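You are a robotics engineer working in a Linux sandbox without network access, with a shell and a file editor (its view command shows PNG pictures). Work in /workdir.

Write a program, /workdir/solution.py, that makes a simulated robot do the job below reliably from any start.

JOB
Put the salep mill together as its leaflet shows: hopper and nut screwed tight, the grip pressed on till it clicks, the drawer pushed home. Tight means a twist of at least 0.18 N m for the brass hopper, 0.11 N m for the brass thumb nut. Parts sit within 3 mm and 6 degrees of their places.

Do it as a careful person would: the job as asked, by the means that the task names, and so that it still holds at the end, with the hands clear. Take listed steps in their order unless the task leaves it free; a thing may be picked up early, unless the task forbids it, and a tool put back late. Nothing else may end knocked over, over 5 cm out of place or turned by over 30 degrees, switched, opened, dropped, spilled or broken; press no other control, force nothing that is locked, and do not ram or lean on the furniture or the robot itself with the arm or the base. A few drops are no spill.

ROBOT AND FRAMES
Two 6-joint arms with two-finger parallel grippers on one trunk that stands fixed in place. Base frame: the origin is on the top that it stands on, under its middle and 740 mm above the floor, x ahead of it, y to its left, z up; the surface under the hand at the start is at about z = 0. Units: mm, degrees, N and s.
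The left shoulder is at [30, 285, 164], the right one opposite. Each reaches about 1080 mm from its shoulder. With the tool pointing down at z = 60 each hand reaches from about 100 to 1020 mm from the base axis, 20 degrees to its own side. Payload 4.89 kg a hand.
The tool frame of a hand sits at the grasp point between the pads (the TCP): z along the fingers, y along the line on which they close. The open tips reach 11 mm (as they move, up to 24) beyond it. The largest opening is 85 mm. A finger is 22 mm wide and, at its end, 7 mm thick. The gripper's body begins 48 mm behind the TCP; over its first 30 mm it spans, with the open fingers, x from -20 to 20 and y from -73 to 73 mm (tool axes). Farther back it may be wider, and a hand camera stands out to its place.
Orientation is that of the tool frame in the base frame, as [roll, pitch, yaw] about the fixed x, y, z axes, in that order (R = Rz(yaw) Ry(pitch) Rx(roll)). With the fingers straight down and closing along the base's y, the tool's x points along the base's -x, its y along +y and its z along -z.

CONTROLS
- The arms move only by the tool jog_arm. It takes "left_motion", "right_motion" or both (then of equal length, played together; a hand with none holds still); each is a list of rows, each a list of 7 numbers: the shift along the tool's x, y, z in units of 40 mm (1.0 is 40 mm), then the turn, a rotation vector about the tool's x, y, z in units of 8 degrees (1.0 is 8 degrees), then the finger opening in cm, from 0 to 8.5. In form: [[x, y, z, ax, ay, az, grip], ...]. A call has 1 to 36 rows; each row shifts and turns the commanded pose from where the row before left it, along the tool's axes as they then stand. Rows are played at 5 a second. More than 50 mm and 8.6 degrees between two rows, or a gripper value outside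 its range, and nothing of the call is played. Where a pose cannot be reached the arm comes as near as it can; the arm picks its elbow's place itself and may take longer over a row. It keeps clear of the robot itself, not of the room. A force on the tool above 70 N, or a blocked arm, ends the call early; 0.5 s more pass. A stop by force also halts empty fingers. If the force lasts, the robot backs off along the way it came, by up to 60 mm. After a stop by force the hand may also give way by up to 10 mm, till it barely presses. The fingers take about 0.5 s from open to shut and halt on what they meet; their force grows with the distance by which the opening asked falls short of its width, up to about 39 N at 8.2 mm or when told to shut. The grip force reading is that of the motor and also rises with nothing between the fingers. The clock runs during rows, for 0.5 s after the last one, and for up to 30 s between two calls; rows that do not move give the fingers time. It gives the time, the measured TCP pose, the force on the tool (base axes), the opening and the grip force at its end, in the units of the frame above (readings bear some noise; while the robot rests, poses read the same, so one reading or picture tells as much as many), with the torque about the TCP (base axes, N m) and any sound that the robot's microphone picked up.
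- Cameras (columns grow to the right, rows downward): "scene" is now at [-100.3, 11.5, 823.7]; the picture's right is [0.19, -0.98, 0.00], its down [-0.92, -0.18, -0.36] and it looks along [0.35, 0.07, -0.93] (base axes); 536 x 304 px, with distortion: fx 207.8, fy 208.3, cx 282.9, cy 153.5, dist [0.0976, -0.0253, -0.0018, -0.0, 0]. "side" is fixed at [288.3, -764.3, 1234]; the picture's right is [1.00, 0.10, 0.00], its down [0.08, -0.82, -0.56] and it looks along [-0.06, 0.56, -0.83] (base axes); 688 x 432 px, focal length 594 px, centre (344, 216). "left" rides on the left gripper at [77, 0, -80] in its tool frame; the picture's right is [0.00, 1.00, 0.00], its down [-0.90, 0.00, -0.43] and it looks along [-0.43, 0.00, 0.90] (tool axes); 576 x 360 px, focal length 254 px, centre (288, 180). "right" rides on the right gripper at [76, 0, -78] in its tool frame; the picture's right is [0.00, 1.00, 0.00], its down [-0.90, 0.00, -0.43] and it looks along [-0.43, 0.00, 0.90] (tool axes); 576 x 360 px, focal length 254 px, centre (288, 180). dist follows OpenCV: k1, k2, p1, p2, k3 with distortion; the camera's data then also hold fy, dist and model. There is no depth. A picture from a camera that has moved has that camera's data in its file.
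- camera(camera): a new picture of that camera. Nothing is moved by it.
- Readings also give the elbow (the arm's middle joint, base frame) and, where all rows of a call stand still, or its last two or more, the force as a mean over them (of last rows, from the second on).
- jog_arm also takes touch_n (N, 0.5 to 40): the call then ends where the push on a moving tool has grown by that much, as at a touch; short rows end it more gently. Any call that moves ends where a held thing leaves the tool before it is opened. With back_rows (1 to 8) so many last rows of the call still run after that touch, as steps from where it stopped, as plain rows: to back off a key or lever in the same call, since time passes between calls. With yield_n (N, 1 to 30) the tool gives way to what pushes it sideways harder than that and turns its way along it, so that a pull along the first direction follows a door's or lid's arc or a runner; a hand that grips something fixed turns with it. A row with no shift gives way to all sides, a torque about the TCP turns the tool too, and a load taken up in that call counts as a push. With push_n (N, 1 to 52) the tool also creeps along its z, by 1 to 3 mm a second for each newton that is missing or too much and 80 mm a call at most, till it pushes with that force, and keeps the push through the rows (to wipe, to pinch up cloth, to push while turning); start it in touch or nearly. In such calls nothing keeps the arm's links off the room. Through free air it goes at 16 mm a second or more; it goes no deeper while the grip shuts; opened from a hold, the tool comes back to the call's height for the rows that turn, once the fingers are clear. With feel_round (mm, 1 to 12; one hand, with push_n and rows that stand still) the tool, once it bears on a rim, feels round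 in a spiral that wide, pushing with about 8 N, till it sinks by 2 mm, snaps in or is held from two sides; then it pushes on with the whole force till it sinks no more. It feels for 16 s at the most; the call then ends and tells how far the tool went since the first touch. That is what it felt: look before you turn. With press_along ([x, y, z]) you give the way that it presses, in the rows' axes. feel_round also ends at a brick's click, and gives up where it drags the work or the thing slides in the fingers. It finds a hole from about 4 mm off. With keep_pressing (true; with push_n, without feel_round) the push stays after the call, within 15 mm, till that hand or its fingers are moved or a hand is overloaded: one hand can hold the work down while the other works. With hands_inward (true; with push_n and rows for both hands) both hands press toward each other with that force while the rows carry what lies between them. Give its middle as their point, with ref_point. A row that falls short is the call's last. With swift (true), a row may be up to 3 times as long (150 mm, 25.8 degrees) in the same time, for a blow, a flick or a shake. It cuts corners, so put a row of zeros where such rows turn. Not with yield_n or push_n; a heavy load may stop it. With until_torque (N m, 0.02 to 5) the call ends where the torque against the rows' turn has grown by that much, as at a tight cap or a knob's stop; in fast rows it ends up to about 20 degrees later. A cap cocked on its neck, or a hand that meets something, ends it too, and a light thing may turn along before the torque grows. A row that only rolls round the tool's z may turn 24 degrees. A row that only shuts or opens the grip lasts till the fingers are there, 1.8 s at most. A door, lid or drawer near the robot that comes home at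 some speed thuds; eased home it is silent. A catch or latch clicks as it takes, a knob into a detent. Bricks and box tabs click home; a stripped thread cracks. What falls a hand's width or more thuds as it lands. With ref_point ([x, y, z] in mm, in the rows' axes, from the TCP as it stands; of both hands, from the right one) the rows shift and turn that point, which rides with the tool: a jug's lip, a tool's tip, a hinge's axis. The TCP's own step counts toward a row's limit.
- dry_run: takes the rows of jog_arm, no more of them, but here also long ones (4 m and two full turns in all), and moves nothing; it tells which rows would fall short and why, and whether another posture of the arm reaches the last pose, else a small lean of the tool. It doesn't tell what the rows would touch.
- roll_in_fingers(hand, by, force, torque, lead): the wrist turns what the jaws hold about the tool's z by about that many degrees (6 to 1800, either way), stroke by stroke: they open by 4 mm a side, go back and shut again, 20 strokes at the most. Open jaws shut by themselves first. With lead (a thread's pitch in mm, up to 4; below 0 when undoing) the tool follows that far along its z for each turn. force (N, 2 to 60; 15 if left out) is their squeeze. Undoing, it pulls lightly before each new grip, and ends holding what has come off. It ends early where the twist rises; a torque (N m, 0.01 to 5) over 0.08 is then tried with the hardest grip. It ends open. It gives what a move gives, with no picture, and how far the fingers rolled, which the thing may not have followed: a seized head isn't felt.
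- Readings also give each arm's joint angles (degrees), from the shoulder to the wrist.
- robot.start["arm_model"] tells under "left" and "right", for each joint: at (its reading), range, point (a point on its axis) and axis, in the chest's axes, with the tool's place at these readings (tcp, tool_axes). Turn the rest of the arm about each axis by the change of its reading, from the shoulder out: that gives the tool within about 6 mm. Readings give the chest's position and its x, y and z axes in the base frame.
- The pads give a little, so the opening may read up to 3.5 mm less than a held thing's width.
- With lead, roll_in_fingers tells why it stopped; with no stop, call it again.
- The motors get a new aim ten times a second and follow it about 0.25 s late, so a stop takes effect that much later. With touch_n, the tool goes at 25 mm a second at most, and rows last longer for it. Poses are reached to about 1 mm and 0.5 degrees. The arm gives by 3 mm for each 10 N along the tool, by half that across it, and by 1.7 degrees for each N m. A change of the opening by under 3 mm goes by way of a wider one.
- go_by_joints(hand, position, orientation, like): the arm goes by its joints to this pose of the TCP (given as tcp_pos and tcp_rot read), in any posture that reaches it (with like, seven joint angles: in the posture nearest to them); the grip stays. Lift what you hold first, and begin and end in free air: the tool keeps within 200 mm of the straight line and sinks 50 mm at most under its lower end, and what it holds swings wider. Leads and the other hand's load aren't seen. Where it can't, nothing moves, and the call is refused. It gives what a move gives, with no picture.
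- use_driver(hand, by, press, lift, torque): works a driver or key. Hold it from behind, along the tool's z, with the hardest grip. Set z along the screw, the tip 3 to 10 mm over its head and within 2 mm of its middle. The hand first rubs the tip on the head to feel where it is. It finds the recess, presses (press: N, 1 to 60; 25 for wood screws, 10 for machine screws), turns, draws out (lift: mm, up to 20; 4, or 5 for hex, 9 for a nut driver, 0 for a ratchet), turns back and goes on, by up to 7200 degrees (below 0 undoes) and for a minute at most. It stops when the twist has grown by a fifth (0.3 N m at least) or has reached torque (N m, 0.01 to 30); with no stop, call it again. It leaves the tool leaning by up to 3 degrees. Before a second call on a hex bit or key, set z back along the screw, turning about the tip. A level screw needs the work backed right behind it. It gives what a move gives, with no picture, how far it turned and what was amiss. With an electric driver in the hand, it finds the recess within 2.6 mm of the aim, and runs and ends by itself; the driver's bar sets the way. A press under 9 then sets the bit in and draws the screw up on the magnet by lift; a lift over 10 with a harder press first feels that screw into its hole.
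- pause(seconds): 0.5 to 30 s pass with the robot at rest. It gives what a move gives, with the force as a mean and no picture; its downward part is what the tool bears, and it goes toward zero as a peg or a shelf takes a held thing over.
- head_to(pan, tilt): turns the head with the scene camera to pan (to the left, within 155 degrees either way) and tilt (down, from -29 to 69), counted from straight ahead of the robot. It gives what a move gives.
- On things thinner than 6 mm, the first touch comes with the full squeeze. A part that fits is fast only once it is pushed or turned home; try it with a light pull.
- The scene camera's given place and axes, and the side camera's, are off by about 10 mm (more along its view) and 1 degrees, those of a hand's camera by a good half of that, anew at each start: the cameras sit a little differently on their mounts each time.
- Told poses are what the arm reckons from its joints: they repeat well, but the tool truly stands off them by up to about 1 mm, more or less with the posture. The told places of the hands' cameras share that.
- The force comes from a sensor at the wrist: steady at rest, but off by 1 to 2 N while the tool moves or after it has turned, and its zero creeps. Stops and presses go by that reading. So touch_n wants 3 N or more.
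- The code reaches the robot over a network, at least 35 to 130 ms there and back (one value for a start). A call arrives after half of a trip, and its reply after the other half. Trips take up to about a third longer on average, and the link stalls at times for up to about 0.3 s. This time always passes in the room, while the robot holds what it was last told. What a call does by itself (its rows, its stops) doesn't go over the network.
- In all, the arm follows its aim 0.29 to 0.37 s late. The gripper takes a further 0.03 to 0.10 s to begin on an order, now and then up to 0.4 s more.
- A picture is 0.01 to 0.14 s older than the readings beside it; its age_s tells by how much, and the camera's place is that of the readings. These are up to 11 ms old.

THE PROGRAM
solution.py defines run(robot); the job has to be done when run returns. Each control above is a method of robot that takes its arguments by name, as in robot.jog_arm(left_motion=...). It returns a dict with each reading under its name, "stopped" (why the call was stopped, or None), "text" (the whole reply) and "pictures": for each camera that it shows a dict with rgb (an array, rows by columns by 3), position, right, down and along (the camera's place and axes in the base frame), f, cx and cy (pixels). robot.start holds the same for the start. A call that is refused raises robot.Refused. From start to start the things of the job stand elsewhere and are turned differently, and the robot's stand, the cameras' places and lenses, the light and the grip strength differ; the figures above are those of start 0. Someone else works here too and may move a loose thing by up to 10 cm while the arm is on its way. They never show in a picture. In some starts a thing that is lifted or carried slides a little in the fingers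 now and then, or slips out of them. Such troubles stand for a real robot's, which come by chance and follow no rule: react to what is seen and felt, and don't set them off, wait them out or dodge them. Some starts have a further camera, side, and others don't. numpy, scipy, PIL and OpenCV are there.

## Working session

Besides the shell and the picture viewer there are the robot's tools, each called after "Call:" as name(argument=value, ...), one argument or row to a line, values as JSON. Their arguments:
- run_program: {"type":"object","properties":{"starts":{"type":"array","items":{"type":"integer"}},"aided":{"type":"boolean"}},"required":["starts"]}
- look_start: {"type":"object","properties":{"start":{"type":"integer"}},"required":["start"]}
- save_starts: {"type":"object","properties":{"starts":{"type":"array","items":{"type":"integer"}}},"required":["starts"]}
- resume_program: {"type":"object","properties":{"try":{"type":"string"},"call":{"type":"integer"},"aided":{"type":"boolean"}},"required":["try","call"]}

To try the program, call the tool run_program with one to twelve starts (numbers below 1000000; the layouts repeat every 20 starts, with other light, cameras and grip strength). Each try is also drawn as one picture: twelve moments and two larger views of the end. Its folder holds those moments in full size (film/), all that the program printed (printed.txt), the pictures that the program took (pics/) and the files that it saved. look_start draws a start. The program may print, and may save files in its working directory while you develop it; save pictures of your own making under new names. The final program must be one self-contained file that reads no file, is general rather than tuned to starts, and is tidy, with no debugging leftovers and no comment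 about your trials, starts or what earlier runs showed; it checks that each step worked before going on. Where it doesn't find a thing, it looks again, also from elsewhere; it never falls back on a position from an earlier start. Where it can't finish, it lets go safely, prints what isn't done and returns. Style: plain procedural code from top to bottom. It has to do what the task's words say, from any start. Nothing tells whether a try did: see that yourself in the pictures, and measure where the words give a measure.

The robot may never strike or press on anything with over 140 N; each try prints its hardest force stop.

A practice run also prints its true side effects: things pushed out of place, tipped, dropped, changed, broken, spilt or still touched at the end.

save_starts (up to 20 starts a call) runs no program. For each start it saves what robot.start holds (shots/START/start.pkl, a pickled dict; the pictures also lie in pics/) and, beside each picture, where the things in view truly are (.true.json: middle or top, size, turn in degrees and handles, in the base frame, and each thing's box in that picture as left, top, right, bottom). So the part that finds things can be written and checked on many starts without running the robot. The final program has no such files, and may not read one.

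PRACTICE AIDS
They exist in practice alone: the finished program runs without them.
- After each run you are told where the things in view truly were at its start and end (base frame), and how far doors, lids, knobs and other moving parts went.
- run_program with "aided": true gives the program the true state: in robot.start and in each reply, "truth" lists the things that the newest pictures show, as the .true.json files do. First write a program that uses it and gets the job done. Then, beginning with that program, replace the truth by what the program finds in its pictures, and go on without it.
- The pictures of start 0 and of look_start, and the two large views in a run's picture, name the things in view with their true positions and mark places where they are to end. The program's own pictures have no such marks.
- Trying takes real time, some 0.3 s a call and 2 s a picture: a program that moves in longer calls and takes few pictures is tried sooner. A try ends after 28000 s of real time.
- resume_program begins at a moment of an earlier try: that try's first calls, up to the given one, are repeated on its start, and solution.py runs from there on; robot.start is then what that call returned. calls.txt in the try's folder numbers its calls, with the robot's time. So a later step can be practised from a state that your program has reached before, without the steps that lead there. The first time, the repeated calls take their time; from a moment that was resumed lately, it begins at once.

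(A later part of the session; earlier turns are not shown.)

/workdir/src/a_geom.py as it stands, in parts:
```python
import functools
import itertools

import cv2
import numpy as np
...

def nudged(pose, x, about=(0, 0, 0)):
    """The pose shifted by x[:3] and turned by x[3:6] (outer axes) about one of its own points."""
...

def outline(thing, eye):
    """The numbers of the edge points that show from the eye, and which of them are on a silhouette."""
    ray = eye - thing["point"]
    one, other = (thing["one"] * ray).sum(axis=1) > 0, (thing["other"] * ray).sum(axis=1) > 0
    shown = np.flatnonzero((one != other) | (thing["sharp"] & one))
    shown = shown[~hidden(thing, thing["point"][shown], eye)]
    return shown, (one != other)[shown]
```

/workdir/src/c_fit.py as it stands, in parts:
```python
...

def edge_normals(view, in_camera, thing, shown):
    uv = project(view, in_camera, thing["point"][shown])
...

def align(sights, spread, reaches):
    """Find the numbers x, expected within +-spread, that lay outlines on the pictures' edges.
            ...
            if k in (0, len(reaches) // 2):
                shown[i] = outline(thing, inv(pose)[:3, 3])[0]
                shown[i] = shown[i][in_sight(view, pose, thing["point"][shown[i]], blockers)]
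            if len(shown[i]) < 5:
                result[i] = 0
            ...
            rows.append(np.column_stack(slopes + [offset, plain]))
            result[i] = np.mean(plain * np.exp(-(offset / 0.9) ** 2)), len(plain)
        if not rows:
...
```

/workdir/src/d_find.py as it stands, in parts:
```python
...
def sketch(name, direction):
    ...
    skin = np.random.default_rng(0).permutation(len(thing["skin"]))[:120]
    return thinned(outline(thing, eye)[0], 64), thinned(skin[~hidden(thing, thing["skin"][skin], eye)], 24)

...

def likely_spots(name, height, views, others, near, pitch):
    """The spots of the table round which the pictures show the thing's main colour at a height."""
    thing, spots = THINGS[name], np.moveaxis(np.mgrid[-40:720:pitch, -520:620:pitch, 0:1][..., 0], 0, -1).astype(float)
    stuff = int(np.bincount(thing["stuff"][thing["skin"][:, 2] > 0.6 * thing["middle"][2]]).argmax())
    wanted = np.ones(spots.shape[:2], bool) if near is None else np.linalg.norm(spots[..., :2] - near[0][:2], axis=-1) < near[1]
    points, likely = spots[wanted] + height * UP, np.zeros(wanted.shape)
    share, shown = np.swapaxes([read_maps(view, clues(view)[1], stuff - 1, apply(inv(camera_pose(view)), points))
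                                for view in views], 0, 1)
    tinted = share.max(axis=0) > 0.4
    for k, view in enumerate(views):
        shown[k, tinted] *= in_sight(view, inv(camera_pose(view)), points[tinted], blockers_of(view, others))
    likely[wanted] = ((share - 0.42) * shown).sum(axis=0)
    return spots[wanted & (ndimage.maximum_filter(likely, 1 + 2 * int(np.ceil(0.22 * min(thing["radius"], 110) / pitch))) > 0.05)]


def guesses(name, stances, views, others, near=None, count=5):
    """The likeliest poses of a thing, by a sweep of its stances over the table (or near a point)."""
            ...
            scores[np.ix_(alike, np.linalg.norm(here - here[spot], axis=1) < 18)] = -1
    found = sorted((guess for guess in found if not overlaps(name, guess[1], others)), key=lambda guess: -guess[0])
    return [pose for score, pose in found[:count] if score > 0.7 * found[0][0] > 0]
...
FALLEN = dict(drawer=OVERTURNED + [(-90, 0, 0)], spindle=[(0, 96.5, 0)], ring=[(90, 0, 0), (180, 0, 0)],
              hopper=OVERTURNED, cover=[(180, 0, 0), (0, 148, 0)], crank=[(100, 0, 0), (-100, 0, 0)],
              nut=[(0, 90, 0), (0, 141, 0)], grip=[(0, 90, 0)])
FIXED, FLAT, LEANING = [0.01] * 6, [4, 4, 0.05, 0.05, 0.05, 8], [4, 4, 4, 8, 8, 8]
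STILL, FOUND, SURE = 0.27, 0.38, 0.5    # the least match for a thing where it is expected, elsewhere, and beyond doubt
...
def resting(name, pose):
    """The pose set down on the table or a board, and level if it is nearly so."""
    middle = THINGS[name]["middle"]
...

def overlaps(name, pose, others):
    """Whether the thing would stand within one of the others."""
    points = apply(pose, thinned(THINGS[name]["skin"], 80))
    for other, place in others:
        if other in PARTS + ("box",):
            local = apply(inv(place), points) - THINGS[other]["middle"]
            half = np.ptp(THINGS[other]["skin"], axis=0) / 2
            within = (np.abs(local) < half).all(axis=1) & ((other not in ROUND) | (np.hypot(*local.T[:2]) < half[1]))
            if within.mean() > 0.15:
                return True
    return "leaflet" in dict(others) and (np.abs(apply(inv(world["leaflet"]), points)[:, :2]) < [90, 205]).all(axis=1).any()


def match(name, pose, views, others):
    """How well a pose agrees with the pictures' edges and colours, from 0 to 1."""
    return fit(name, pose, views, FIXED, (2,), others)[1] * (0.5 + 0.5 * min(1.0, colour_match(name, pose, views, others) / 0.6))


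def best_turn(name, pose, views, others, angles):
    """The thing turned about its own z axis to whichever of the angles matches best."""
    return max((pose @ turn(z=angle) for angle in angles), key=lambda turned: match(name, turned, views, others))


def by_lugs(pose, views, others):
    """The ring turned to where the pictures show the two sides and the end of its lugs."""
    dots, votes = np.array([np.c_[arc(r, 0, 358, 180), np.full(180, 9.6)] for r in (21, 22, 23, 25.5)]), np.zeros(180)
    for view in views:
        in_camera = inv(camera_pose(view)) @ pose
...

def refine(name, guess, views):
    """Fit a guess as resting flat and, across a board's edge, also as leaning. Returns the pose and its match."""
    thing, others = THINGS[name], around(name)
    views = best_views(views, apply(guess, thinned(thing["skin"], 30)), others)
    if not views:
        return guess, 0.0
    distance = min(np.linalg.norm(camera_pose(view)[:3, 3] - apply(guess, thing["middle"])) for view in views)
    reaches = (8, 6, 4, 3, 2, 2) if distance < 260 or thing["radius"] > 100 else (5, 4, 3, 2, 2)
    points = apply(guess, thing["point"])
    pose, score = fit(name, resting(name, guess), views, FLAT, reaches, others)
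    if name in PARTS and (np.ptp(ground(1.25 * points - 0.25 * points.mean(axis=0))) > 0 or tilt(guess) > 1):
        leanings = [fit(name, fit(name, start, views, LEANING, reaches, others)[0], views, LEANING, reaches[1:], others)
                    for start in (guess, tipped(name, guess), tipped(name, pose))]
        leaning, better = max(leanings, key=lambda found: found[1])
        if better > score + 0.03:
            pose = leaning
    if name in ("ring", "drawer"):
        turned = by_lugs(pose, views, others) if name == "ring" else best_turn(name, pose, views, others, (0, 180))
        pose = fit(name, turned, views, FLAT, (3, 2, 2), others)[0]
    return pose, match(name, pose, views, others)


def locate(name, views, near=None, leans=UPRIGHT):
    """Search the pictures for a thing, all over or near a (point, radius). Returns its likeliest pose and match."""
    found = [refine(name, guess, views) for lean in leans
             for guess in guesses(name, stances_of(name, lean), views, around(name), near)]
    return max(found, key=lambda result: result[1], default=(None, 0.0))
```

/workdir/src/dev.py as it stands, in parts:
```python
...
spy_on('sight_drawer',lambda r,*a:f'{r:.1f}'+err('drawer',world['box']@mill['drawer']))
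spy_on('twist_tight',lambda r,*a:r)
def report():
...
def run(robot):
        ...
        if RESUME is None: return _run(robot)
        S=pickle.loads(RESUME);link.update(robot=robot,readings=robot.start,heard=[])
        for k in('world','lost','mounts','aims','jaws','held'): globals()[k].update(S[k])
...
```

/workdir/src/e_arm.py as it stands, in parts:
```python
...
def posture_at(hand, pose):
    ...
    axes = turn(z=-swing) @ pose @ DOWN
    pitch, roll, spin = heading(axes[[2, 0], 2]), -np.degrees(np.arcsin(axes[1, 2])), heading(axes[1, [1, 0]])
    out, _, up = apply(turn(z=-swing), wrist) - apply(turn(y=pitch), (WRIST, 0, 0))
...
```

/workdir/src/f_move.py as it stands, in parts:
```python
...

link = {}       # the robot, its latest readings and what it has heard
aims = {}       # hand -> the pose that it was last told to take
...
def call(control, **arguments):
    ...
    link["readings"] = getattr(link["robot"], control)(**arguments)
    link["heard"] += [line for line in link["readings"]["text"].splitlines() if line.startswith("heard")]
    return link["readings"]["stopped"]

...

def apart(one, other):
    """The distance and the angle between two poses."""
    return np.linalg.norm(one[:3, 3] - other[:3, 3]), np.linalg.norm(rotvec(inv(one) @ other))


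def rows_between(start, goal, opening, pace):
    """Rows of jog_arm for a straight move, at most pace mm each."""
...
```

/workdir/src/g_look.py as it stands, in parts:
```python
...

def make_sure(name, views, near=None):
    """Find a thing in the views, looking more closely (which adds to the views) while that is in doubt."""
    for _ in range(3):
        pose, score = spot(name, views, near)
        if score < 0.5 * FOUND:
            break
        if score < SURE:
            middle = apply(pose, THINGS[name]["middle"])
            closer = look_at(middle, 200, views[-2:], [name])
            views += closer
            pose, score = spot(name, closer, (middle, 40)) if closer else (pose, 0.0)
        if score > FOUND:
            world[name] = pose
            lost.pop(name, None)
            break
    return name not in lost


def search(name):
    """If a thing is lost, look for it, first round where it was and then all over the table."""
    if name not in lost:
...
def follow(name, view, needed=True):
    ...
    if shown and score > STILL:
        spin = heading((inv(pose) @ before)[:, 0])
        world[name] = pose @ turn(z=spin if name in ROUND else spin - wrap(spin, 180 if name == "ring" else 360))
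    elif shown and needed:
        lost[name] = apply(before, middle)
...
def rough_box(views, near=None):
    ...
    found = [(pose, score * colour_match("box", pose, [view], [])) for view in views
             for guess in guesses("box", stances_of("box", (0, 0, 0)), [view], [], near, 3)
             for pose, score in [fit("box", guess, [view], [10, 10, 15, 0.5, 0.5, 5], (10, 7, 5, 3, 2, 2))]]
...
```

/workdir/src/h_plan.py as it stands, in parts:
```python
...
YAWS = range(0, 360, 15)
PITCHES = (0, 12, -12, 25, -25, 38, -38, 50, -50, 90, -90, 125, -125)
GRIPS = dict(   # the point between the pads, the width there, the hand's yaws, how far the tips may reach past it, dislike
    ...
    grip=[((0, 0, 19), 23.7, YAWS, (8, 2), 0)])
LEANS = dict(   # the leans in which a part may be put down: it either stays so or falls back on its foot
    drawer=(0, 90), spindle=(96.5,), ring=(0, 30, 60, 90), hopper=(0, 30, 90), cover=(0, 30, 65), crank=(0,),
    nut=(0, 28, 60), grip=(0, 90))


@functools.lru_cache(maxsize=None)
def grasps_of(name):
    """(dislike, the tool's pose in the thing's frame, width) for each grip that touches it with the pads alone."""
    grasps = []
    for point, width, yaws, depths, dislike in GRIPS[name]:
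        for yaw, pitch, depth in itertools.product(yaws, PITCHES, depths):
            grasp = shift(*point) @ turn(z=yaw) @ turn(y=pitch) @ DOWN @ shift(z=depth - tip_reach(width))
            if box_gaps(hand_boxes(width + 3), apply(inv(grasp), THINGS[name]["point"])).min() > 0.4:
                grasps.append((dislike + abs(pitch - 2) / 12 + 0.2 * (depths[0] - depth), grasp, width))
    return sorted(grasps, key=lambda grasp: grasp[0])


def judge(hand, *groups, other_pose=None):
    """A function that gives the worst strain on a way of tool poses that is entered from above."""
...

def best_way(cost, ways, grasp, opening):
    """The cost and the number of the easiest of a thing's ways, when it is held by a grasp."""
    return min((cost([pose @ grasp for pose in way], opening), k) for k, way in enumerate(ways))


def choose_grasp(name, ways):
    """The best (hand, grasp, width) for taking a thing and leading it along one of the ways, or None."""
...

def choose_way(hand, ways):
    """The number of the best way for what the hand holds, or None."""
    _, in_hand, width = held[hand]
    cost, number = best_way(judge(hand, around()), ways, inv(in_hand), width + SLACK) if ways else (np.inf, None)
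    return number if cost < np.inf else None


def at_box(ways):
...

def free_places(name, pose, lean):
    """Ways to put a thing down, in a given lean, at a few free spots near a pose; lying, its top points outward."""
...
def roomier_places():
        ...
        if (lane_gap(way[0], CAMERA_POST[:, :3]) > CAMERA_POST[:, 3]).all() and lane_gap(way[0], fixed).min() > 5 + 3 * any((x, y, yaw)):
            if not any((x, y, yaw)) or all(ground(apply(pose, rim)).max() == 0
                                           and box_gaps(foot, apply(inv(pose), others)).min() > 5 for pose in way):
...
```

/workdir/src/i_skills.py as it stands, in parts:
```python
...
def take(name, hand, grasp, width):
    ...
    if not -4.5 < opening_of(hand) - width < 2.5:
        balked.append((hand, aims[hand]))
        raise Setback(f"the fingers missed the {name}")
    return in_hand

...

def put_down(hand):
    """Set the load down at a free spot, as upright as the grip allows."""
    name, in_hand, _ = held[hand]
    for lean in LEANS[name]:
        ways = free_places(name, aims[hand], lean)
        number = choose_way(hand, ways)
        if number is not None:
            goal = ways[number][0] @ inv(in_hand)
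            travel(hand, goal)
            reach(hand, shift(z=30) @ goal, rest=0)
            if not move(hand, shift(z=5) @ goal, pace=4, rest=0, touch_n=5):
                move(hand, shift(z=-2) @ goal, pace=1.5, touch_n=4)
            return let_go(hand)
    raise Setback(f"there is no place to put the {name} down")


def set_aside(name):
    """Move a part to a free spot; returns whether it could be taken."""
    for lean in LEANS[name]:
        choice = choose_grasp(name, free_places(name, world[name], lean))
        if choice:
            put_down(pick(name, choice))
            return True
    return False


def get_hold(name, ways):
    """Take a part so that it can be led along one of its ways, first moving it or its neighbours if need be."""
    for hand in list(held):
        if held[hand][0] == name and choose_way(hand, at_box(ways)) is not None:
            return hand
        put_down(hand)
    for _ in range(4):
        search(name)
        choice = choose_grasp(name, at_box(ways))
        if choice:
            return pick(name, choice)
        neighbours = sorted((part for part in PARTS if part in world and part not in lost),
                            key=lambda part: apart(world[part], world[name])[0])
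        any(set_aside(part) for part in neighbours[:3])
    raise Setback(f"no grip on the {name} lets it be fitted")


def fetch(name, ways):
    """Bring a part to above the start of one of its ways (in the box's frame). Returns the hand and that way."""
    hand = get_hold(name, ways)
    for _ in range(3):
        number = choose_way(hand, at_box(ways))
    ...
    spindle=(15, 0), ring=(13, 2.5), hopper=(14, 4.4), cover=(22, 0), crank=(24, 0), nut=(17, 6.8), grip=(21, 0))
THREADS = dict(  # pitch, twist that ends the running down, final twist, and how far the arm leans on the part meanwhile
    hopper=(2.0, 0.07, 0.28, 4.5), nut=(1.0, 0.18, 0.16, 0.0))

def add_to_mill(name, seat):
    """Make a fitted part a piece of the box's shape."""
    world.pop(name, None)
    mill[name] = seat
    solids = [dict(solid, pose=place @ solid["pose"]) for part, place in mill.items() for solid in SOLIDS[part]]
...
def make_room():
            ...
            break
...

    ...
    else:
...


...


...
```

```bash
cd /workdir && cat > /tmp/e1.py <<'E'
exec(open('/workdir/tmp/ed.py').read())
# ---- c_fit
sub('c_fit.py','''def edge_normals(''','''def shown_edges(view, in_camera, thing, blockers):
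    shown = outline(thing, inv(in_camera)[:3, 3])
    return shown[in_sight(view, in_camera, thing["point"][shown], blockers)]


def edge_normals(''')
sub('c_fit.py','''                shown[i] = outline(thing, inv(pose)[:3, 3])[0]
                shown[i] = shown[i][in_sight(view, pose, thing["point"][shown[i]], blockers)]
''','''                shown[i] = shown_edges(view, pose, thing, blockers)
''')
put('a_geom.py','outline','''
def outline(thing, eye):
    """The numbers of the edge points that show from the eye."""
    ray = eye - thing["point"]
    one, other = (thing["one"] * ray).sum(axis=1) > 0, (thing["other"] * ray).sum(axis=1) > 0
    shown = np.flatnonzero((one != other) | (thing["sharp"] & one))
    return shown[~hidden(thing, thing["point"][shown], eye)]
''')
sub('d_find.py','thinned(outline(thing, eye)[0], 64)','thinned(outline(thing, eye), 64)')
sub('/workdir/tmp/show.py','s=outline(th,inv(C)[:3,3])[0]','s=outline(th,inv(C)[:3,3])')
# ---- d_find
put('d_find.py','likely_spots','''
def likely_spots(name, height, views, others, near, pitch):
    """The spots of the table round which the pictures show the thing's main colour at a height over the ground."""
    thing, spots = THINGS[name], np.moveaxis(np.mgrid[-100:720:pitch, -620:680:pitch, 0:1][..., 0], 0, -1).astype(float)
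    stuff = int(np.bincount(thing["stuff"][thing["skin"][:, 2] > 0.6 * thing["middle"][2]]).argmax())
    wanted = np.ones(spots.shape[:2], bool) if near is None else np.linalg.norm(spots[..., :2] - near[0][:2], axis=-1) < near[1]
    points, likely = spots[wanted], np.zeros(wanted.shape)
    points[:, 2] = height + ground(points) * (name in PARTS)
    share, shown = np.swapaxes([read_maps(view, clues(view)[1], stuff - 1, apply(inv(camera_pose(view)), points))
                                for view in views], 0, 1)
    tinted = share.max(axis=0) > 0.4
    for k, view in enumerate(views):
        shown[k, tinted] *= in_sight(view, inv(camera_pose(view)), points[tinted], blockers_of(view, others))
    likely[wanted] = ((share - 0.42) * shown).sum(axis=0)
    return spots[wanted & (ndimage.maximum_filter(likely, 1 + 2 * int(np.ceil(0.22 * min(thing["radius"], 110) / pitch))) > 0.05)]
''')
put('d_find.py','guesses','''
def guesses(name, lean, views, others, near=None):
    """The few likeliest (likeness, pose) of a thing in a given lean, by a sweep over the table or near a point."""
    stances = np.array(stances_of(name, lean))
    spots = likely_spots(name, apply(stances[0], THINGS[name]["middle"])[2] + 4, views, others, near, 4 if name in PARTS else 6)
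    if name in PARTS:
        spots = np.unique(np.vstack([spots + np.outer(ground(spots + (x, y, 0)), UP) for x, y in arc(20, 0, 300, 6)]), axis=0)
    tiles = (spots[:, :2] // 90) @ [1, 100]
    found = []
    for tile in np.unique(tiles):
        here = spots[tiles == tile]
        scores = likeness(name, stances, here, views, others)
        for _ in range(3):
            stance, spot = np.unravel_index(scores.argmax(), scores.shape)
            found.append((scores[stance, spot], shift(*here[spot]) @ stances[stance]))
            alike = np.abs(stances[:, :3, :3] - stances[stance, :3, :3]).max(axis=(1, 2)) < 0.6
            scores[np.ix_(alike, np.linalg.norm(here - here[spot], axis=1) < 18)] = -1
    return likeliest([guess for guess in found if not overlaps(name, guess[1], others)], 5)


def likeliest(found, count):
    found = sorted(found, key=lambda guess: -guess[0])
    return [guess for guess in found[:count] if guess[0] > 0.7 * found[0][0] > 0]
''')
sub('g_look.py','''for guess in guesses("box", stances_of("box", (0, 0, 0)), [view], [], near, 3)''','''for _, guess in guesses("box", (0, 0, 0), [view], [], near)[:3]''')
sub('d_find.py','''crank=[(100, 0, 0), (-100, 0, 0)],
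              nut=[(0, 90, 0), (0, 141, 0)], grip=[(0, 90, 0)])
''','''crank=[(95, 0, 0), (-95, 0, 0), (0, 169, 0)],
              nut=[(0, 90, 0), (0, 141, 0)], grip=OVERTURNED)
ASKEW = {name: [(0, 180, 0)] + [(x, y, 0) for lean in range(30, 180, 30)
                                for x, y in arc(lean, 90, 405, 8 if name in ("drawer", "crank") else 1)] for name in PARTS}
FLOORS = [("left board", (135, 100), 10.0), ("right board", (135, 100), 10.0), ("box", 69.6, 21.6), ("box", 52.5, 70.0)]
''')
put('d_find.py','ground','''
def ground(points, but=None):
    """The height of the table, a board or the box under each point."""
    heights = np.zeros(np.shape(points)[:-1])
    for name, half, height in FLOORS:
        if name in world and name != but:
            heights = np.where((np.abs(apply(inv(world[name]), points)[..., :2]) < half).all(axis=-1), height, heights)
    return heights
''')
sub('h_plan.py','ground(apply(pose, rim)).max() == 0','ground(apply(pose, rim), "box").max() == 0')
sub('d_find.py','''"""The pose set down on the table or a board, and level if it is nearly so."""''','''"""The pose set down on the ground, and level if it is nearly so."""''')
put('d_find.py','overlaps','''
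def overlaps(name, pose, others):
    """Whether the thing would stand within one of the others."""
    points = apply(pose, thinned(THINGS[name]["skin"], 80))
    for other, place in others:
        local, middle, half = apply(inv(place), points), THINGS[other]["middle"], np.ptp(THINGS[other]["skin"], axis=0) / 2
        within, from_axis = (np.abs(local - middle) < half).all(axis=1), np.hypot(*local.T[:2])
        if other == "box":
            within &= (from_axis < 29) | (points[:, 2] < ground(points) - 3)
        elif other == "leaflet":
            within &= local[:, 2] < 1.73 * (local[:, 0] + 92)
        if other not in BOARDS and (within & ((other not in ROUND) | (from_axis < half[1]))).mean() > 0.15:
            return True
    return False
''')
put('d_find.py','match','''
def match(name, pose, views, others):
    """How well a pose agrees with the pictures, from 0 to 1; of a part's edges, those of the worst direction count."""
    thing, sums = THINGS[name], np.array([0.0, 2.0])
    for view in views:
        in_camera = inv(camera_pose(view)) @ pose
        shown = shown_edges(view, in_camera, thing, blockers_of(view, others))
        if len(shown) >= 5:
            uv, normal = edge_normals(view, in_camera, thing, shown)
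            offset, plain = nearest_edges(view, uv, normal, 2)
            weights = (normal @ arc(1, 0, 165, DIRECTIONS).T) ** (4 if name in PARTS else 0)
            sums += len(shown) * np.array([(met(offset, plain) @ weights / (weights.sum(axis=0) + 2)).min(), 1])
    return sums[0] / sums[1] * (0.5 + 0.5 * min(1.0, colour_match(name, pose, views, others) / 0.6))
''')
sub('c_fit.py','''def align(''','''def met(offset, plain):
    return plain * np.exp(-(offset / 0.9) ** 2)


def align(''')
sub('c_fit.py','np.mean(plain * np.exp(-(offset / 0.9) ** 2)), len(plain)','met(offset, plain).mean(), len(plain)')
sub('d_find.py','FIXED, FLAT, LEANING = [0.01] * 6, [4','FLAT, LEANING = [4')
sub('d_find.py','''    dots, votes = np.array([np.c_[arc(r, 0, 358, 180), np.full(180, 9.6)] for r in (21, 22, 23, 25.5)]), np.zeros(180)
''','''    height, votes = np.full(180, 9.6 if pose[2, 2] > 0 else 3.9), np.zeros(180)
    dots = np.array([np.c_[arc(r, 0, 358, 180), height] for r in (21, 22, 23, 25.5)])
''')
put('d_find.py','refine','''
def refine(name, guess, views):
    """Fit a guess as resting flat and, where it may be propped up, also as leaning. Returns the pose and its match."""
    thing, others = THINGS[name], around(name)
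    views = best_views(views, apply(guess, thinned(thing["skin"], 30)), others)
    if not views:
        return guess, 0.0
    distance = min(np.linalg.norm(camera_pose(view)[:3, 3] - apply(guess, thing["middle"])) for view in views)
    reaches = (8, 6, 4, 3, 2, 2) if distance < 260 or thing["radius"] > 100 else (5, 4, 3, 2, 2)
    points, flat = apply(guess, thing["point"]), resting(name, guess)
    pose, score = fit(name, flat, views, FLAT, reaches, others)
    if name in PARTS and (np.ptp(ground(1.25 * points - 0.25 * points.mean(axis=0))) > 0 or max(tilt(guess), *apart(guess, flat)) > 1):
        leanings = [fit(name, fit(name, start, views, LEANING, reaches, others)[0], views, LEANING, reaches[1:], others)
                    for start in (guess, tipped(name, guess), tipped(name, pose))]
        leaning, better = max(leanings, key=lambda found: found[1] - sunken(name, found[0]) / 50)
        if better - sunken(name, leaning) / 50 > score + 0.03:
            pose = leaning
    if name == "ring" and abs(pose[2, 2]) > 0.9:
        pose = fit(name, by_lugs(pose, views, others), views, FLAT, (3, 2, 2), others)[0]
    elif name == "drawer" or name == "ring" and len(views) > 1:
        turned = best_turn(name, pose, views, others, (0, 180) if name == "drawer" else range(0, 180, 8))
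        pose = fit(name, turned, views, FLAT, (3, 2, 2), others)[0]
    return pose, match(name, pose, views, others)
''')
sub('d_find.py','''def overlaps(''','''def sunken(name, pose):
    """By how much more than a fit's usual error the thing would reach into the ground."""
    points = apply(pose, THINGS[name]["point"])
    return max(0.0, np.percentile(ground(points) - points[:, 2], 97) - 2)


def overlaps(''')
put('d_find.py','locate','''
def locate(name, views, near=None, leans=UPRIGHT):
    """Search the pictures for a thing, all over or near a (point, radius). Returns its likeliest pose and match."""
    found = likeliest([guess for lean in leans for guess in guesses(name, lean, views, around(name), near)], 10)
    return max((refine(name, guess, views) for _, guess in found), key=lambda result: result[1], default=(None, 0.0))
''')
put('f_move.py','apart','')
sub('a_geom.py','''def nudged(''','''def apart(one, other):
    """The distance and the angle between two poses."""
    return np.linalg.norm(one[:3, 3] - other[:3, 3]), np.linalg.norm(rotvec(inv(one) @ other))


def nudged(''')
sub('e_arm.py','-np.degrees(np.arcsin(axes[1, 2])), heading','-np.degrees(np.arcsin(axes[1, 2].clip(-1, 1))), heading')
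# ---- g_look
put('g_look.py','spot','''
def spot(name, views, near, leans):
    """The likeliest pose of a thing and its match; it is taken to have fallen over only if that is plainly likelier."""
    upright = locate(name, views, near)
    fallen = locate(name, views, near, leans.get(name, []) if upright[1] < SURE or leans is ASKEW else [])
    return fallen if fallen[1] > upright[1] + 0.05 else upright
''')
put('g_look.py','make_sure','''
def make_sure(name, views, near=None):
    """Find a thing in the views, looking more closely (which adds to the views) where its pose is in doubt."""
    for _ in range(3):
        pose, score = spot(name, views, near, FALLEN)
        if score < 0.5 * FOUND:
            break
        if score < SURE or tilt(pose) > 15:
            middle, closer = apply(pose, THINGS[name]["middle"]), []
            for _ in range(2):
                closer += look_at(middle, 200, closer or views[-2:], [name])
            views += closer
            pose, score = spot(name, closer, (middle, 30), ASKEW) if closer else (pose, 0.0)
        if score > FOUND:
            world[name] = pose
            lost.pop(name, None)
            break
    return name not in lost
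''')
E
python /tmp/e1.py && cat tmp/det.py && python tmp/show.py 16 6 x | cut -c500-
```

```text
exec(open('/workdir/tmp/lib.py').read())
import time
M=pickle.load(open('/workdir/tmp/mounts.pkl','rb'))
HOME={'left':shift(330,480,330)@DOWN,'right':shift(330,-480,330)@DOWN}
for s in map(int,sys.argv[1:]):
    V=survey_views(s)[:16];V=V[1:8]+V[9:];mounts.update(M[s]);T=V[-1]['truth'];world.clear();world['box']=tp(T,'box');line='';t=time.time()
    for v in V:
        b=np.vstack(arm_links(v['hand'],v['tool'])[:3]+arm_links(OTHER[v['hand']],HOME[OTHER[v['hand']]])[:3]);b=b[b[:,2]<300]
        v['arms']=np.c_[apply(inv(camera_pose(v)),b[:,:3]),b[:,3]]
    for n in ('leaflet',)+BOARDS+('hopper','cover','drawer','crank','grip','nut','spindle','ring'):
        near={'left board':(np.array([330,300]),250),'right board':(np.array([330,-250]),250),'leaflet':(np.array([600,0]),180)}.get(n)
        P,sc=locate(n,V,near)
        if sc<.45 and n in PARTS:
            Q,s2=locate(n,V,near,FALLEN[n]);line+=f' [{sc*100:.0f}/{s2*100:.0f}]'
            if s2>sc+.05: P,sc=Q,s2
        if P is None: line+=f' {n} NONE';continue
        world[n]=P;tr=T[NAMES[n]];e=np.linalg.norm(apply(P,CENTRE[n])-tr['centre'])
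        dy=wrap(heading((inv(tp(T,n))@P)[:3,0]),180 if n=='ring' else 360) if n not in ROUND else 0
        line+=f" {n[:3]} {sc*100:.0f}"+(f"(!{e:.0f}mm y{dy:.0f} t{tilt(P):.0f}/{tr['tilt']})" if e>(8 if n=='leaflet' else 3) or abs(dy)>4 or abs(tilt(P)-tr['tilt'])>4 else '')
    print(s,line,f'{time.time()-t:.0f}s',flush=True)
    pickle.dump(dict(world),open(f'/workdir/tmp/world{s}.pkl','wb'))
19 49 l slide_drawer_in/fetch; 20 52 l attempt/slide_drawer_in; 21 58 l view_of_box/look_at; 22 60 l push_drawer_home/work_at_box; 23 67 l attempt/push_drawer_home; 24 69 l pick/take; 25 74 l get_hold/pick; 26 77 l insert/fetch; 27 80 l attempt/insert; 28 88 l attempt/insert; 29 90 l pick/take; 30 92 l pick/take; 31 96 l set_aside/pick; 32 105 l pick/take; 33 107 l pick/take; 34 109 l pick/take; 35 113 l get_hold/pick; 36 117 l search/look_at; 37 119 l search/look_at; 38 121 l pick/take; 39 123 l search/look_at; 40 125 l make_sure/look_at; 41 127 l pick/take; 42 129 l search/look_at; 43 131 l pick/take; 44 133 l pick/take; 45 136 l search/look_at; 46 138 l pick/take; 47 140 l search/look_at; 48 142 l search/look_at; 49 144 l pick/take; 50 147 r search/look_at; 51 150 l make_sure/look_at; 52 153 r make_sure/look_at; 53 156 l pick/take; 54 158 l pick/take; 55 162 r search/look_at; 56 164 r search/look_at; 57 167 l pick/take; 58 169 l pick/take; 59 173 r search/look_at; 60 176 l search/look_at; 61 179 r search/survey; 62 181 r search/survey; 63 183 r search/survey; 64 185 r search/survey; 65 188 l search/survey; 66 190 l search/survey; 67 192 l search/survey; 68 194 l search/survey; 69 197 r make_sure/look_at; 70 199 r make_sure/look_at; 71 201 r pick/take; 72 203 r search/look_at; 
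```

```bash
cd /workdir && export OMP_NUM_THREADS=1 OPENBLAS_NUM_THREADS=1 && cat > tmp/sp.py <<'E'
# sp.py run start name  F:36,37 A:40,51 ...
exec(open('/workdir/tmp/show.py').read())
import time
V=load(int(sys.argv[1]),sys.argv[2]);n=sys.argv[3];ims=[]
for a in sys.argv[4:]:
    vs=[V[int(i)] for i in a[2:].split(',')];setup(vs[-1]);t=vs[-1]['truth'][NAMES[n]];t0=time.time()
    P,s=spot(n,vs,None if a[0]=='S' else (np.array(t['centre']),170 if a[0]=='F' else 30),ASKEW if a[0]=='A' else FALLEN)
    if P is None: print(a,None);continue
    print(a,brief(P),round(s,2),'err',(apply(P,CENTRE[n])-t['centre']).round(1),t['tilt'],f'{time.time()-t0:.0f}s');ims+=[crop(v,n,P,200) for v in vs[:2]]
montage(ims,4)
E
python tmp/sp.py 16 6 ring F:36 F:36,37 A:40,51 A:51,52 S:61,62,63,64,65,66,67,68; mkdir -p /tmp/w; cp tmp/world*.pkl /tmp/w; sed -i '/pickle.dump(dict(world)/d' tmp/det.py; (python tmp/det.py 0 1 2 3 4 5 6 7 8 9 > tmp/o1 2>&1 &  python tmp/det.py 10 11 12 13 14 15 16 17 18 19 > tmp/o2 2>&1; wait); cat tmp/o1 tmp/o2
```

```text
F:36 [218.5, 142.2, -0.1] yaw -6.8 tilt 2.6 0.34 err [  6.2   8.9 -11.1] 136 4s
F:36,37 [221.6, 139.3, 0.0] yaw 168.8 tilt 0.0 0.29 err [  9.6   6.3 -11. ] 136 9s
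A:40,51 [213.4, 140.4, 29.3] yaw -10.1 tilt 133.4 0.63 err [0.9 0.1 1.4] 136 7s
A:51,52 [213.3, 140.4, 29.4] yaw -9.2 tilt 134.3 0.65 err [0.8 0.3 1.4] 136 7s
S:61,62,63,64,65,66,67,68 [213.0, 140.4, 29.0] yaw 170.9 tilt 134.6 0.43 err [0.5 0.2 1. ] 136 64s
Still running in the background as job /tmp/bash_jobs.1000/508978c2de35 (pid 4923).
```

```bash
cd /workdir && cat > /tmp/e2.py <<'E'
exec(open('/workdir/tmp/ed.py').read())
sub('h_plan.py','PITCHES = (0, 12, -12, 25, -25, 38, -38, 50, -50, 90, -90, 125, -125)','PITCHES = [0, 180] + [side * pitch for pitch in (12, 25, 38, 50, 70, 90, 110, 125, 150) for side in (1, -1)]')
sub('h_plan.py','''LEANS = dict(   # the leans in which a part may be put down: it either stays so or falls back on its foot
    drawer=(0, 90), spindle=(96.5,), ring=(0, 30, 60, 90), hopper=(0, 30, 90), cover=(0, 30, 65), crank=(0,),
    nut=(0, 28, 60), grip=(0, 90))
''','''END_GRIPS = dict(   # for a part on its side, from its foot to its top: the point between the pads, the width, the tips' reach
    drawer=((0, 0, 16.8), 33.6, -14), ring=((0, 0, 10), 20, -2), hopper=((0, 0, 27.5), 55, -12), crank=((28, 0, 4.8), 7.7, 3),
    nut=((0, 0, 10.2), 20.5, 5), grip=((0, 0, 16.2), 32.5, 5))
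LEANS = dict(   # the leans in which a part may be put down, the best first: it stays so, or falls on its foot or its side
    drawer=(0, 30, 50, 68, 90), spindle=(96.5, 60), ring=(0, 20, 40, 70, 90), hopper=(0, 20, 35, 75, 90), cover=(0, 30, 50, 66),
    crank=(0, 35, 55, 70), nut=(0, 20, 70, 90), grip=(0, 12, 75, 90))
''')
put('h_plan.py','grasps_of','''
def grasps_of(name):
    """(dislike, the tool's pose in the thing's frame, width) for each grip that touches it with the pads alone."""
    grips = [(dislike + abs(pitch - 2) / 12 + 0.2 * (depths[0] - depth), turn(z=yaw) @ turn(y=pitch), point, width, depth)
             for point, width, yaws, depths, dislike in GRIPS[name] for yaw, pitch, depth in itertools.product(yaws, PITCHES, depths)]
    if name in END_GRIPS:
        grips += [(9, turn(z=yaw) @ turn(x=roll), *END_GRIPS[name]) for yaw in YAWS for roll in (90, -90)]
    grasps = [(dislike, shift(*point) @ lean @ DOWN @ shift(z=depth - tip_reach(width)), width)
              for dislike, lean, point, width, depth in sorted(grips, key=lambda grip: grip[0])]
    return [(dislike, grasp, width) for dislike, grasp, width in grasps
            if box_gaps(hand_boxes(width + 3), apply(inv(grasp), THINGS[name]["point"])).min() > 0.4]
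''')
put('h_plan.py','best_way','''
def best_way(cost, ways, grasp, opening):
    """The cost and the number of the easiest of a thing's ways, when it is held by a grasp."""
    return min(((cost([pose @ grasp for pose in way], opening), k) for k, way in enumerate(ways)), default=(np.inf, 0))
''')
put('h_plan.py','choose_grasp','''
def choose_grasp(name, ways_for):
    """The best (hand, grasp, width) for taking a thing and leading it along one of ways_for(grasp, width), or None."""
    best, lowest = None, np.inf
    if name in ROUND and tilt(world[name]) > 3:
        world[name] = world[name] @ turn(z=heading(world[name][2]))
    for hand in HANDS:
        taking, leading = judge(hand, around(name), [(name, world[name])]), judge(hand, around(name))
        for dislike, grasp, width in grasps_of(name):
            tool = world[name] @ grasp
            if dislike + 2 < lowest and abs(tool[2, 1]) < 0.35 and tool[2, 2] < -0.4:
                cost = dislike + 3 * abs(tool[2, 1]) + taking([tool], width + SLACK)
                if cost + 1 < lowest:
                    cost += best_way(leading, ways_for(grasp, width), grasp, width + SLACK)[0]
                    best, lowest = ((hand, grasp, width), cost) if cost < lowest else (best, lowest)
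    return best
''')
put('h_plan.py','choose_way','''
def choose_way(hand, ways):
    """The number of the best way for what the hand holds, or None."""
    _, in_hand, width = held[hand]
    cost, number = best_way(judge(hand, around()), ways, inv(in_hand), width + SLACK)
    return number if cost < np.inf else None
''')
put('h_plan.py','free_places','''
def free_spots(name, pose):
    """A few level spots with room for a part, not far from a pose."""
    spots, half = np.mgrid[160:500:15, -400:401:15, 0:1].reshape(3, -1).T.astype(float), 0.85 * THINGS[name]["radius"]
    room = cKDTree(cloud(around(name))[:, :2]).query(spots[:, :2])[0] - half
    if "drawer" not in mill:
        room = np.minimum(room, lane_gap(world["box"], spots + 80 * UP) + 25 - half)
    uneven = np.ptp(ground(spots[:, None] + np.c_[arc(half + 10), np.zeros(SIDES)]), axis=1)
    cost = (np.linalg.norm(spots - pose[:3, 3], axis=1) + np.abs(spots[:, 0] - 320) + 80 * uneven
            - np.where(room > 10, 8 * np.minimum(room, 50), -np.inf))
    chosen, spots[:, 2] = [], ground(spots)
    while len(chosen) < 4 and cost.min() < np.inf:
        chosen.append(spots[cost.argmin()])
        cost[(np.linalg.norm(spots - chosen[-1], axis=1) < 90) | (cost > cost.min() + 600)] = np.inf
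    return chosen


def placings(name, spots, lean, grasp, width):
    """Ways to put a part down at some spots, leaning so that the hand comes more upright; lying, its top points outward."""
    stance = turn(y=lean) @ turn(z=-heading(grasp[:, 2]) * (lean > 0)) @ shift(*-THINGS[name]["middle"])
    foot, fingers = apply(stance, THINGS[name]["point"])[:, 2].min(), apply(stance @ grasp, hand_corners(width + SLACK))[:, 2].min()
    height = np.clip(3 - fingers, -foot, 8 - foot)
    return [[shift(*spot + height * UP) @ turn(z=yaw) @ stance] for spot in spots for yaw in YAWS
            if (stance @ grasp)[2, 2] < -0.4 and (lean < 80 or abs(wrap(yaw - 90 * np.sign(spot[1]))) <= 30)]


def grasp_for_moving(name):
    """The best (hand, grasp, width) for putting a part down elsewhere, as upright as can be, or None."""
    spots = free_spots(name, world[name])
    for lean in LEANS[name] + (tilt(world[name]),):
        choice = choose_grasp(name, functools.partial(placings, name, spots, lean))
        if choice:
            return choice


def in_the_way(name):
    """A part near by without which the named one could be taken, or None."""
    for other, pose in around(name):
        if other in PARTS and apart(pose, world[name])[0] < 150:
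            del world[other]
            choice, world[other] = grasp_for_moving(name), pose
            if choice:
                return other
''')
sub('i_skills.py','choose_grasp("box", [way])','choose_grasp("box", lambda *_: [way])')
put('i_skills.py','put_down','''
def put_down(hand):
    """Set the load down at a free spot, as upright as the grip allows."""
    name, in_hand, width = held[hand]
    spots = free_spots(name, aims[hand])
    for lean in LEANS[name] + (180 - tilt(in_hand),):
        ways = placings(name, spots, lean, inv(in_hand), width)
        number = choose_way(hand, ways)
        if number is not None:
            goal = ways[number][0] @ inv(in_hand)
            travel(hand, goal)
            come_down(hand, shift(z=30) @ goal)
            if not move(hand, shift(z=5) @ goal, pace=4, rest=0, touch_n=5):
                move(hand, shift(z=-1.5) @ goal, pace=1.5, touch_n=4)
            let_go(hand)
            lost[name] = apply(world[name], THINGS[name]["middle"])
            return
    raise Setback(f"there is no place to put the {name} down")
''')
put('i_skills.py','set_aside','''
def set_aside(name):
    """Move a part to a free spot; returns whether it could be taken."""
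    search(name)
    choice = grasp_for_moving(name)
    if choice:
        put_down(pick(name, choice))
    return bool(choice)


def drag_clear(name):
    """With the shut finger tips on its top, draw a part a little away from what hems it in."""
    points = apply(world[name], THINGS[name]["skin"])
    top = points[np.argmax(points[:, 2] - 0.05 * np.linalg.norm(points - points.mean(axis=0), axis=1))]
    floor = top * (1, 1, 0) + np.mgrid[-120:121:4, -120:121:4, 0:1].reshape(3, -1).T
    feet = [apply(shoulder(hand), np.c_[arc(75), np.zeros(SIDES)]) for hand in HANDS] + [np.c_[arc(60), np.zeros(SIDES)]]
    walls = cKDTree(np.vstack([cloud(around(name)), floor[ground(floor) > points[:, 2].min() + 5], *feet])[:, :2])
    steps = sorted(arc(10, 0, 330, 12), key=lambda step: np.sum(1 / (walls.query(points[:, :2] + step)[0] + 5) ** 2))
    ways = [[shift(*top + share * np.append(step, 0)) @ turn(z=heading(step)) @ turn(y=pitch) @ turn(z=yaw) @ DOWN
             @ shift(z=-tip_reach(0) - 6) for share in (-0.5, 1.5)] for step in steps[:2] for pitch in (0, 25) for yaw in (0, 180)]
    (cost, number), hand = min((best_way(judge(hand, around(name)), ways, np.eye(4), 0), hand) for hand in HANDS)
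    if cost == np.inf:
        raise Setback(f"the {name} lies out of reach")
    start, end = ways[number]
    travel(hand, start, 0)
    lost[name] = top
    come_down(hand, start)
    move(hand, shift(z=-12) @ start, pace=1.2, touch_n=3)
    move(hand, end @ inv(start) @ aims[hand], pace=2)
    rise(hand)
''')
put('i_skills.py','get_hold','''
def get_hold(name, ways):
    """Take a part so that it can be led along one of its ways, first moving it or a neighbour if need be."""
    for hand in list(held):
        if held[hand][0] == name and choose_way(hand, at_box(ways)) is not None:
            return hand
        put_down(hand)
    for _ in range(4):
        search(name)
        choice = choose_grasp(name, lambda *_: at_box(ways))
        if choice:
            return pick(name, choice)
        if not set_aside(name):
            neighbour = in_the_way(name)
            if not (neighbour and set_aside(neighbour)):
                drag_clear(name)
    raise Setback(f"no grip on the {name} lets it be fitted")
''')
sub('i_skills.py','''            search(name)
            set_aside(name)''','''            set_aside(name)''')
sub('i_skills.py','''        balked.append((hand, aims[hand]))
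        raise Setback(f"the fingers missed the {name}")''','''        balked.append((hand, aims[hand]))
        lost[name] = apply(world[name], THINGS[name]["middle"])
        raise Setback(f"the fingers missed the {name}")''')
sub('g_look.py','''        spin = heading((inv(pose) @ before)[:, 0])
        world[name] = pose @ turn(z=spin if name in ROUND else spin - wrap(spin, 180 if name == "ring" else 360))
''','''        spin, unseen = heading((inv(pose) @ before)[:, 0]), name in ROUND or name == "ring" and tilt(pose) > 25
        world[name] = pose @ turn(z=spin if unseen else spin - wrap(spin, 180 if name == "ring" else 360))
''')
sub('j_run.py','TRIES = 10','TRIES = 20')
E
python /tmp/e2.py; cat tmp/o1 tmp/o2
```

```text
0  lea 51 lef 65 rig 77 hop 63 cov 67 dra 67 cra 55 gri 69 nut 63 spi 55 rin 59 50s
1  lea 50 lef 61 rig 72 hop 62 cov 54 dra 48 cra 53 gri 57 nut 54 spi 48 rin 58 45s
2  lea 52 lef 69 rig 70 hop 66 cov 76 dra 67 cra 54 gri 53 nut 64 spi 60 rin 65 42s
3  lea 52 lef 68 rig 73 hop 50 cov 60 dra 63 cra 57 gri 46 nut 48 [23/47] spi 47 rin 51 68s
4  lea 48 lef 68 rig 74 hop 58 cov 68 dra 68 cra 62 gri 72 nut 64 spi 65 rin 54 47s
5  lea 50 lef 57 rig 63 [45/34] hop 45 cov 67 dra 51 cra 49 gri 67 nut 45 spi 47 rin 53 48s
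6  lea 45 lef 64 rig 76 hop 53 cov 70 dra 60 cra 60 gri 79 nut 54 [39/16] spi 39 rin 46 59s
7  lea 42 lef 61 rig 75 hop 64 cov 46 dra 66 [45/20] cra 45 [40/45] gri 45(!546mm y0 t95/0) [39/48] nut 48(!2mm y0 t170/0) spi 48 rin 62 56s
8  lea 53 lef 72 rig 78 hop 71 cov 72 dra 60 cra 62 gri 73 nut 70 spi 59 rin 69 43s
10  lea 47 lef 55 rig 67 hop 60 cov 68 dra 58 cra 48 gri 54 nut 48 spi 50 [40/29] rin 40 84s
11  lea 47 lef 61 rig 77 hop 50 cov 60 [40/43] dra 40 cra 49 gri 58 nut 65 [45/9] spi 45 rin 47 102s
12  lea 49 lef 61 rig 76 hop 59 cov 74 dra 55 cra 63 gri 62 nut 69 [27/54] spi 54 rin 58 65s
13  lea 52 lef 70 rig 70 hop 66 cov 74 dra 61 cra 65 [26/63] gri 63 nut 62 spi 50 rin 63 48s
14  lea 47 lef 73 rig 68 hop 58 cov 59 dra 64 cra 53 [45/43] gri 45 nut 55 spi 53 rin 56 46s
15  lea 44 lef 58 rig 75 hop 54 cov 60 dra 48 cra 47 gri 52 nut 58 spi 50 rin 51 45s
16  lea 49 lef 56 rig 76 hop 58 cov 65 dra 51 cra 51 [20/59] gri 59 nut 64 spi 47 rin 58 45s
17  lea 51 lef 65 rig 69 hop 64 cov 66 dra 63 cra 52 gri 60 nut 62(!1mm y0 t4/0) spi 57 rin 59 34s
18  lea 60 lef 62 rig 74 hop 69 cov 68 dra 68 cra 57 gri 71 nut 59 spi 59 rin 68 36s
```

```bash
cd /workdir && cat > /tmp/e3.py <<'E'
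exec(open('/workdir/tmp/ed.py').read())
sub('f_move.py','''    link["heard"] += [line for line in link["readings"]["text"].splitlines() if line.startswith("heard")]
''','''    link["clicks"] += len(re.findall("^heard.*(?:snap|click)", link["readings"]["text"], re.MULTILINE))
''')
sub('f_move.py','# the robot, its latest readings and what it has heard','# the robot, its latest readings and the number of clicks that it has heard')
sub('a_geom.py','import itertools\n','import itertools\nimport re\n')
sub('j_run.py','heard=[]','clicks=0');sub('dev.py','heard=[]','clicks=0')
sub('i_skills.py','''THREADS = dict(  # pitch, twist that ends the running down, final twist, and how far the arm leans on the part meanwhile
    hopper=(2.0, 0.07, 0.28, 4.5), nut=(1.0, 0.18, 0.16, 0.0))''','''THREADS = dict(  # pitch and twist for running a part down; then twist, step and downward push for tightening it
    hopper=(2.0, 0.07, 0.29, 1.2, 16), nut=(1.0, 0.18, 0.17, 3.0, 2))''')
put('i_skills.py','insert','''
def check_seat(name, expected, seat, rest, view):
    """See that a part stands on its seat or at most rest above it; returns how far it is turned on it."""
    for _ in range(3):
        pose, score = sight_part(name, expected, view, sight_box(view))
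        off = inv(seat) @ pose
        if score > STILL and np.hypot(*off[:2, 3]) < 3 and off[2, 3] < 3 + rest and tilt(off) < 6:
            return heading(off[:, 0])
        balked.append((view["hand"], view["tool"]))
        view = view_of_box(apply(seat, THINGS[name]["middle"]))
    raise Setback(f"the {name} does not sit in its seat")


def insert(name):
    """Lower a part into its seat from above, feeling for the fit where it catches."""
    entry, rest = DROPS[name]
    seat = SEATS[name] if name != "grip" else turn(z=heading(mill["crank"][:, 0])) @ SEATS[name]
    sweep = (0, 70) if name == "crank" else (0,)
    hand, way = fetch(name, [[shift(z=rest) @ seat @ turn(z=yaw + extra) for extra in sweep]
                             for yaw in ((0, 180) if name == "ring" else YAWS)])
    seat, above = shift(z=-rest) @ way[0], shift(z=entry)
    come_down(hand, above @ world["box"] @ seat @ inv(held[hand][1]))
    view, before = look(hand), world["box"]
    check_load(hand, view)
    box = sight_box(view)
    if apart(box, before)[0] > 4:
        raise Setback("the box has moved")
    if name == "grip":
        seat[:2, 3] = apply(sight_part("crank", mill["crank"], view, box)[0], (CRANK_THROW, 0, 20))[:2]
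    goal, link["clicks"] = box @ seat @ inv(held[hand][1]), 0
    move(hand, above @ goal)
    settle(hand, above @ goal, held[hand][1][:3, 3])
    move(hand, shift(z=rest - 1.5) @ goal, pace=1.5, touch_n=5)
    if height_over(hand, box @ seat) > rest + (11 if name == "crank" else 2):
        press(hand, 8, feel_round=3)
    turn_till_it_drops(hand, box @ seat, rest + 2, dict(crank=[14] * 5 + [-14] * 5, ring=[12, -12, -12]).get(name, []))
    if name != "ring":
        press(hand, 8)
    if name == "grip" and not link["clicks"] and height_over(hand, box @ seat) < 6:
        press(hand, 15)
    if not (link["clicks"] if name == "grip" else -3.5 < height_over(hand, box @ seat) - rest < 2):
        balked.append((hand, aims[hand]))
        raise Setback(f"the {name} did not go home in its seat")
    let_go(hand)
    lost[name] = world[name][:3, 3]
    rest *= name in THREADS
    expected = inv(box) @ world[name]
    expected[2, 3] = seat[2, 3] + rest
    add_to_mill(name, shift(z=rest) @ seat @ turn(z=check_seat(name, expected, seat, rest, look(hand))))
''')
sub('i_skills.py','''    world.pop(name, None)
    mill[name] = seat''','''    world.pop(name, None)
    lost.pop(name, None)
    mill[name] = seat''')
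put('i_skills.py','twist_tight','''
def twist_tight(hand, torque, step, push):
    """Grip what lies between the fingers and turn it in small steps; returns whether it stood up to the torque."""
    idle, twists = twist_on(hand), [0.0] * 4
    set_jaws(hand, 0)
    press(hand, push)
    while len(twists) < 28 and np.median(twists[-4:]) < torque:
        move(hand, aims[hand] @ turn(z=step if twists[-1] < torque else step / 3), rest=2, push_n=push)
        twists.append(twist_on(hand) - idle)
    press(hand, 1)
    set_jaws(hand, opening_of(hand) + SLACK)
    return max(np.median(twists[-4:]), np.median(twists[-12:]) / 0.8) >= torque
''')
put('i_skills.py','screw_tight','''
def screw_tight(name, hands=HANDS, other_pose=None):
    """Run a part down its thread and tighten it. Returns the hand that did so."""
    pitch, snug, *tightening = THREADS[name]
    hand, way = work_at_box(*axis_ways(name, (0, -40, 60, 120, 180)), hands, other_pose)
    start = world["box"] @ way[0]
    lowest = start[2, 3] - (mill[name][2, 3] - SEATS[name][2, 3])
    set_jaws(hand, 0)
    if abs(opening_of(hand) - GRIPS[name][0][1]) > 4.5:
        raise Setback(f"the fingers missed the {name}")
    press(hand, 5)
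    for _ in range(6):
        stopped = call("roll_in_fingers", hand=hand, by=860, force=10, torque=snug, lead=pitch)
        aims[hand], jaws[hand] = tool_pose(hand), opening_of(hand)
        if stopped and "twist" not in stopped:
            raise Setback(f"turning the {name} failed: {stopped}")
        start[:3, 3] = *aims[hand][:2, 3], max(aims[hand][2, 3], lowest)
        mill[name] = shift(z=start[2, 3] - lowest) @ SEATS[name]
        turned = wrap(heading(start[:, 0]) - heading(aims[hand][:, 0]) - 80) + 80
        reach(hand, start @ turn(z=turned / 2), start)
        if stopped and twist_tight(hand, *tightening):
            rise(hand)
            add_to_mill(name, SEATS[name])
            return hand
    raise Setback(f"the {name} does not come tight")


def tighten_hopper():
    check_seat("hopper", SEATS["hopper"], SEATS["hopper"], 0, look(screw_tight("hopper")))
''')
sub('i_skills.py','''    move(holder, aims[holder] @ shift(z=-35))
''','''    move(holder, aims[holder] @ shift(z=-35))
    check_seat("nut", SEATS["nut"], SEATS["nut"], 0, view_of_box((0, 0, 160)))
''')
sub('j_run.py','screw_tight, "hopper"','tighten_hopper')
E
python /tmp/e3.py; tail -n1 tmp/o1 tmp/o2; grep -h "STEP" runs/016_start3/log.txt
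```

```text
==> tmp/o1 <==
9  lea 45 lef 59 rig 79 hop 57 cov 76 [36/51] dra 51(!1mm y-180 t168/13) cra 57 gri 71 nut 59 [42/18] spi 42 rin 45 84s

==> tmp/o2 <==
19  lea 53 lef 61 rig 80 hop 49 cov 69 dra 59 cra 55 gri 69 nut 59 spi 54 rin 56 41s
# STEP take_stock call 2 t 2.0
# STEP slide_drawer_in call 39 t 104.1
# STEP push_drawer_home call 68 t 164.4
# STEP insert spindle call 79 t 184.3
# STEP insert ring call 101 t 220.0
# STEP insert hopper call 124 t 256.5
# STEP screw_tight hopper call 149 t 303.9
# STEP insert cover call 182 t 399.6
# STEP insert crank call 210 t 449.6
# STEP insert nut call 231 t 482.5
# STEP tighten_nut call 251 t 518.3
# STEP swing_crank call 285 t 734.3
# STEP insert grip call 297 t 756.8
# STEP push_drawer_home call 317 t 789.3
# STEP clear_hands call 320 t 792.8
# STEP park left call 320 t 792.8
# STEP park right call 321 t 797.8
```

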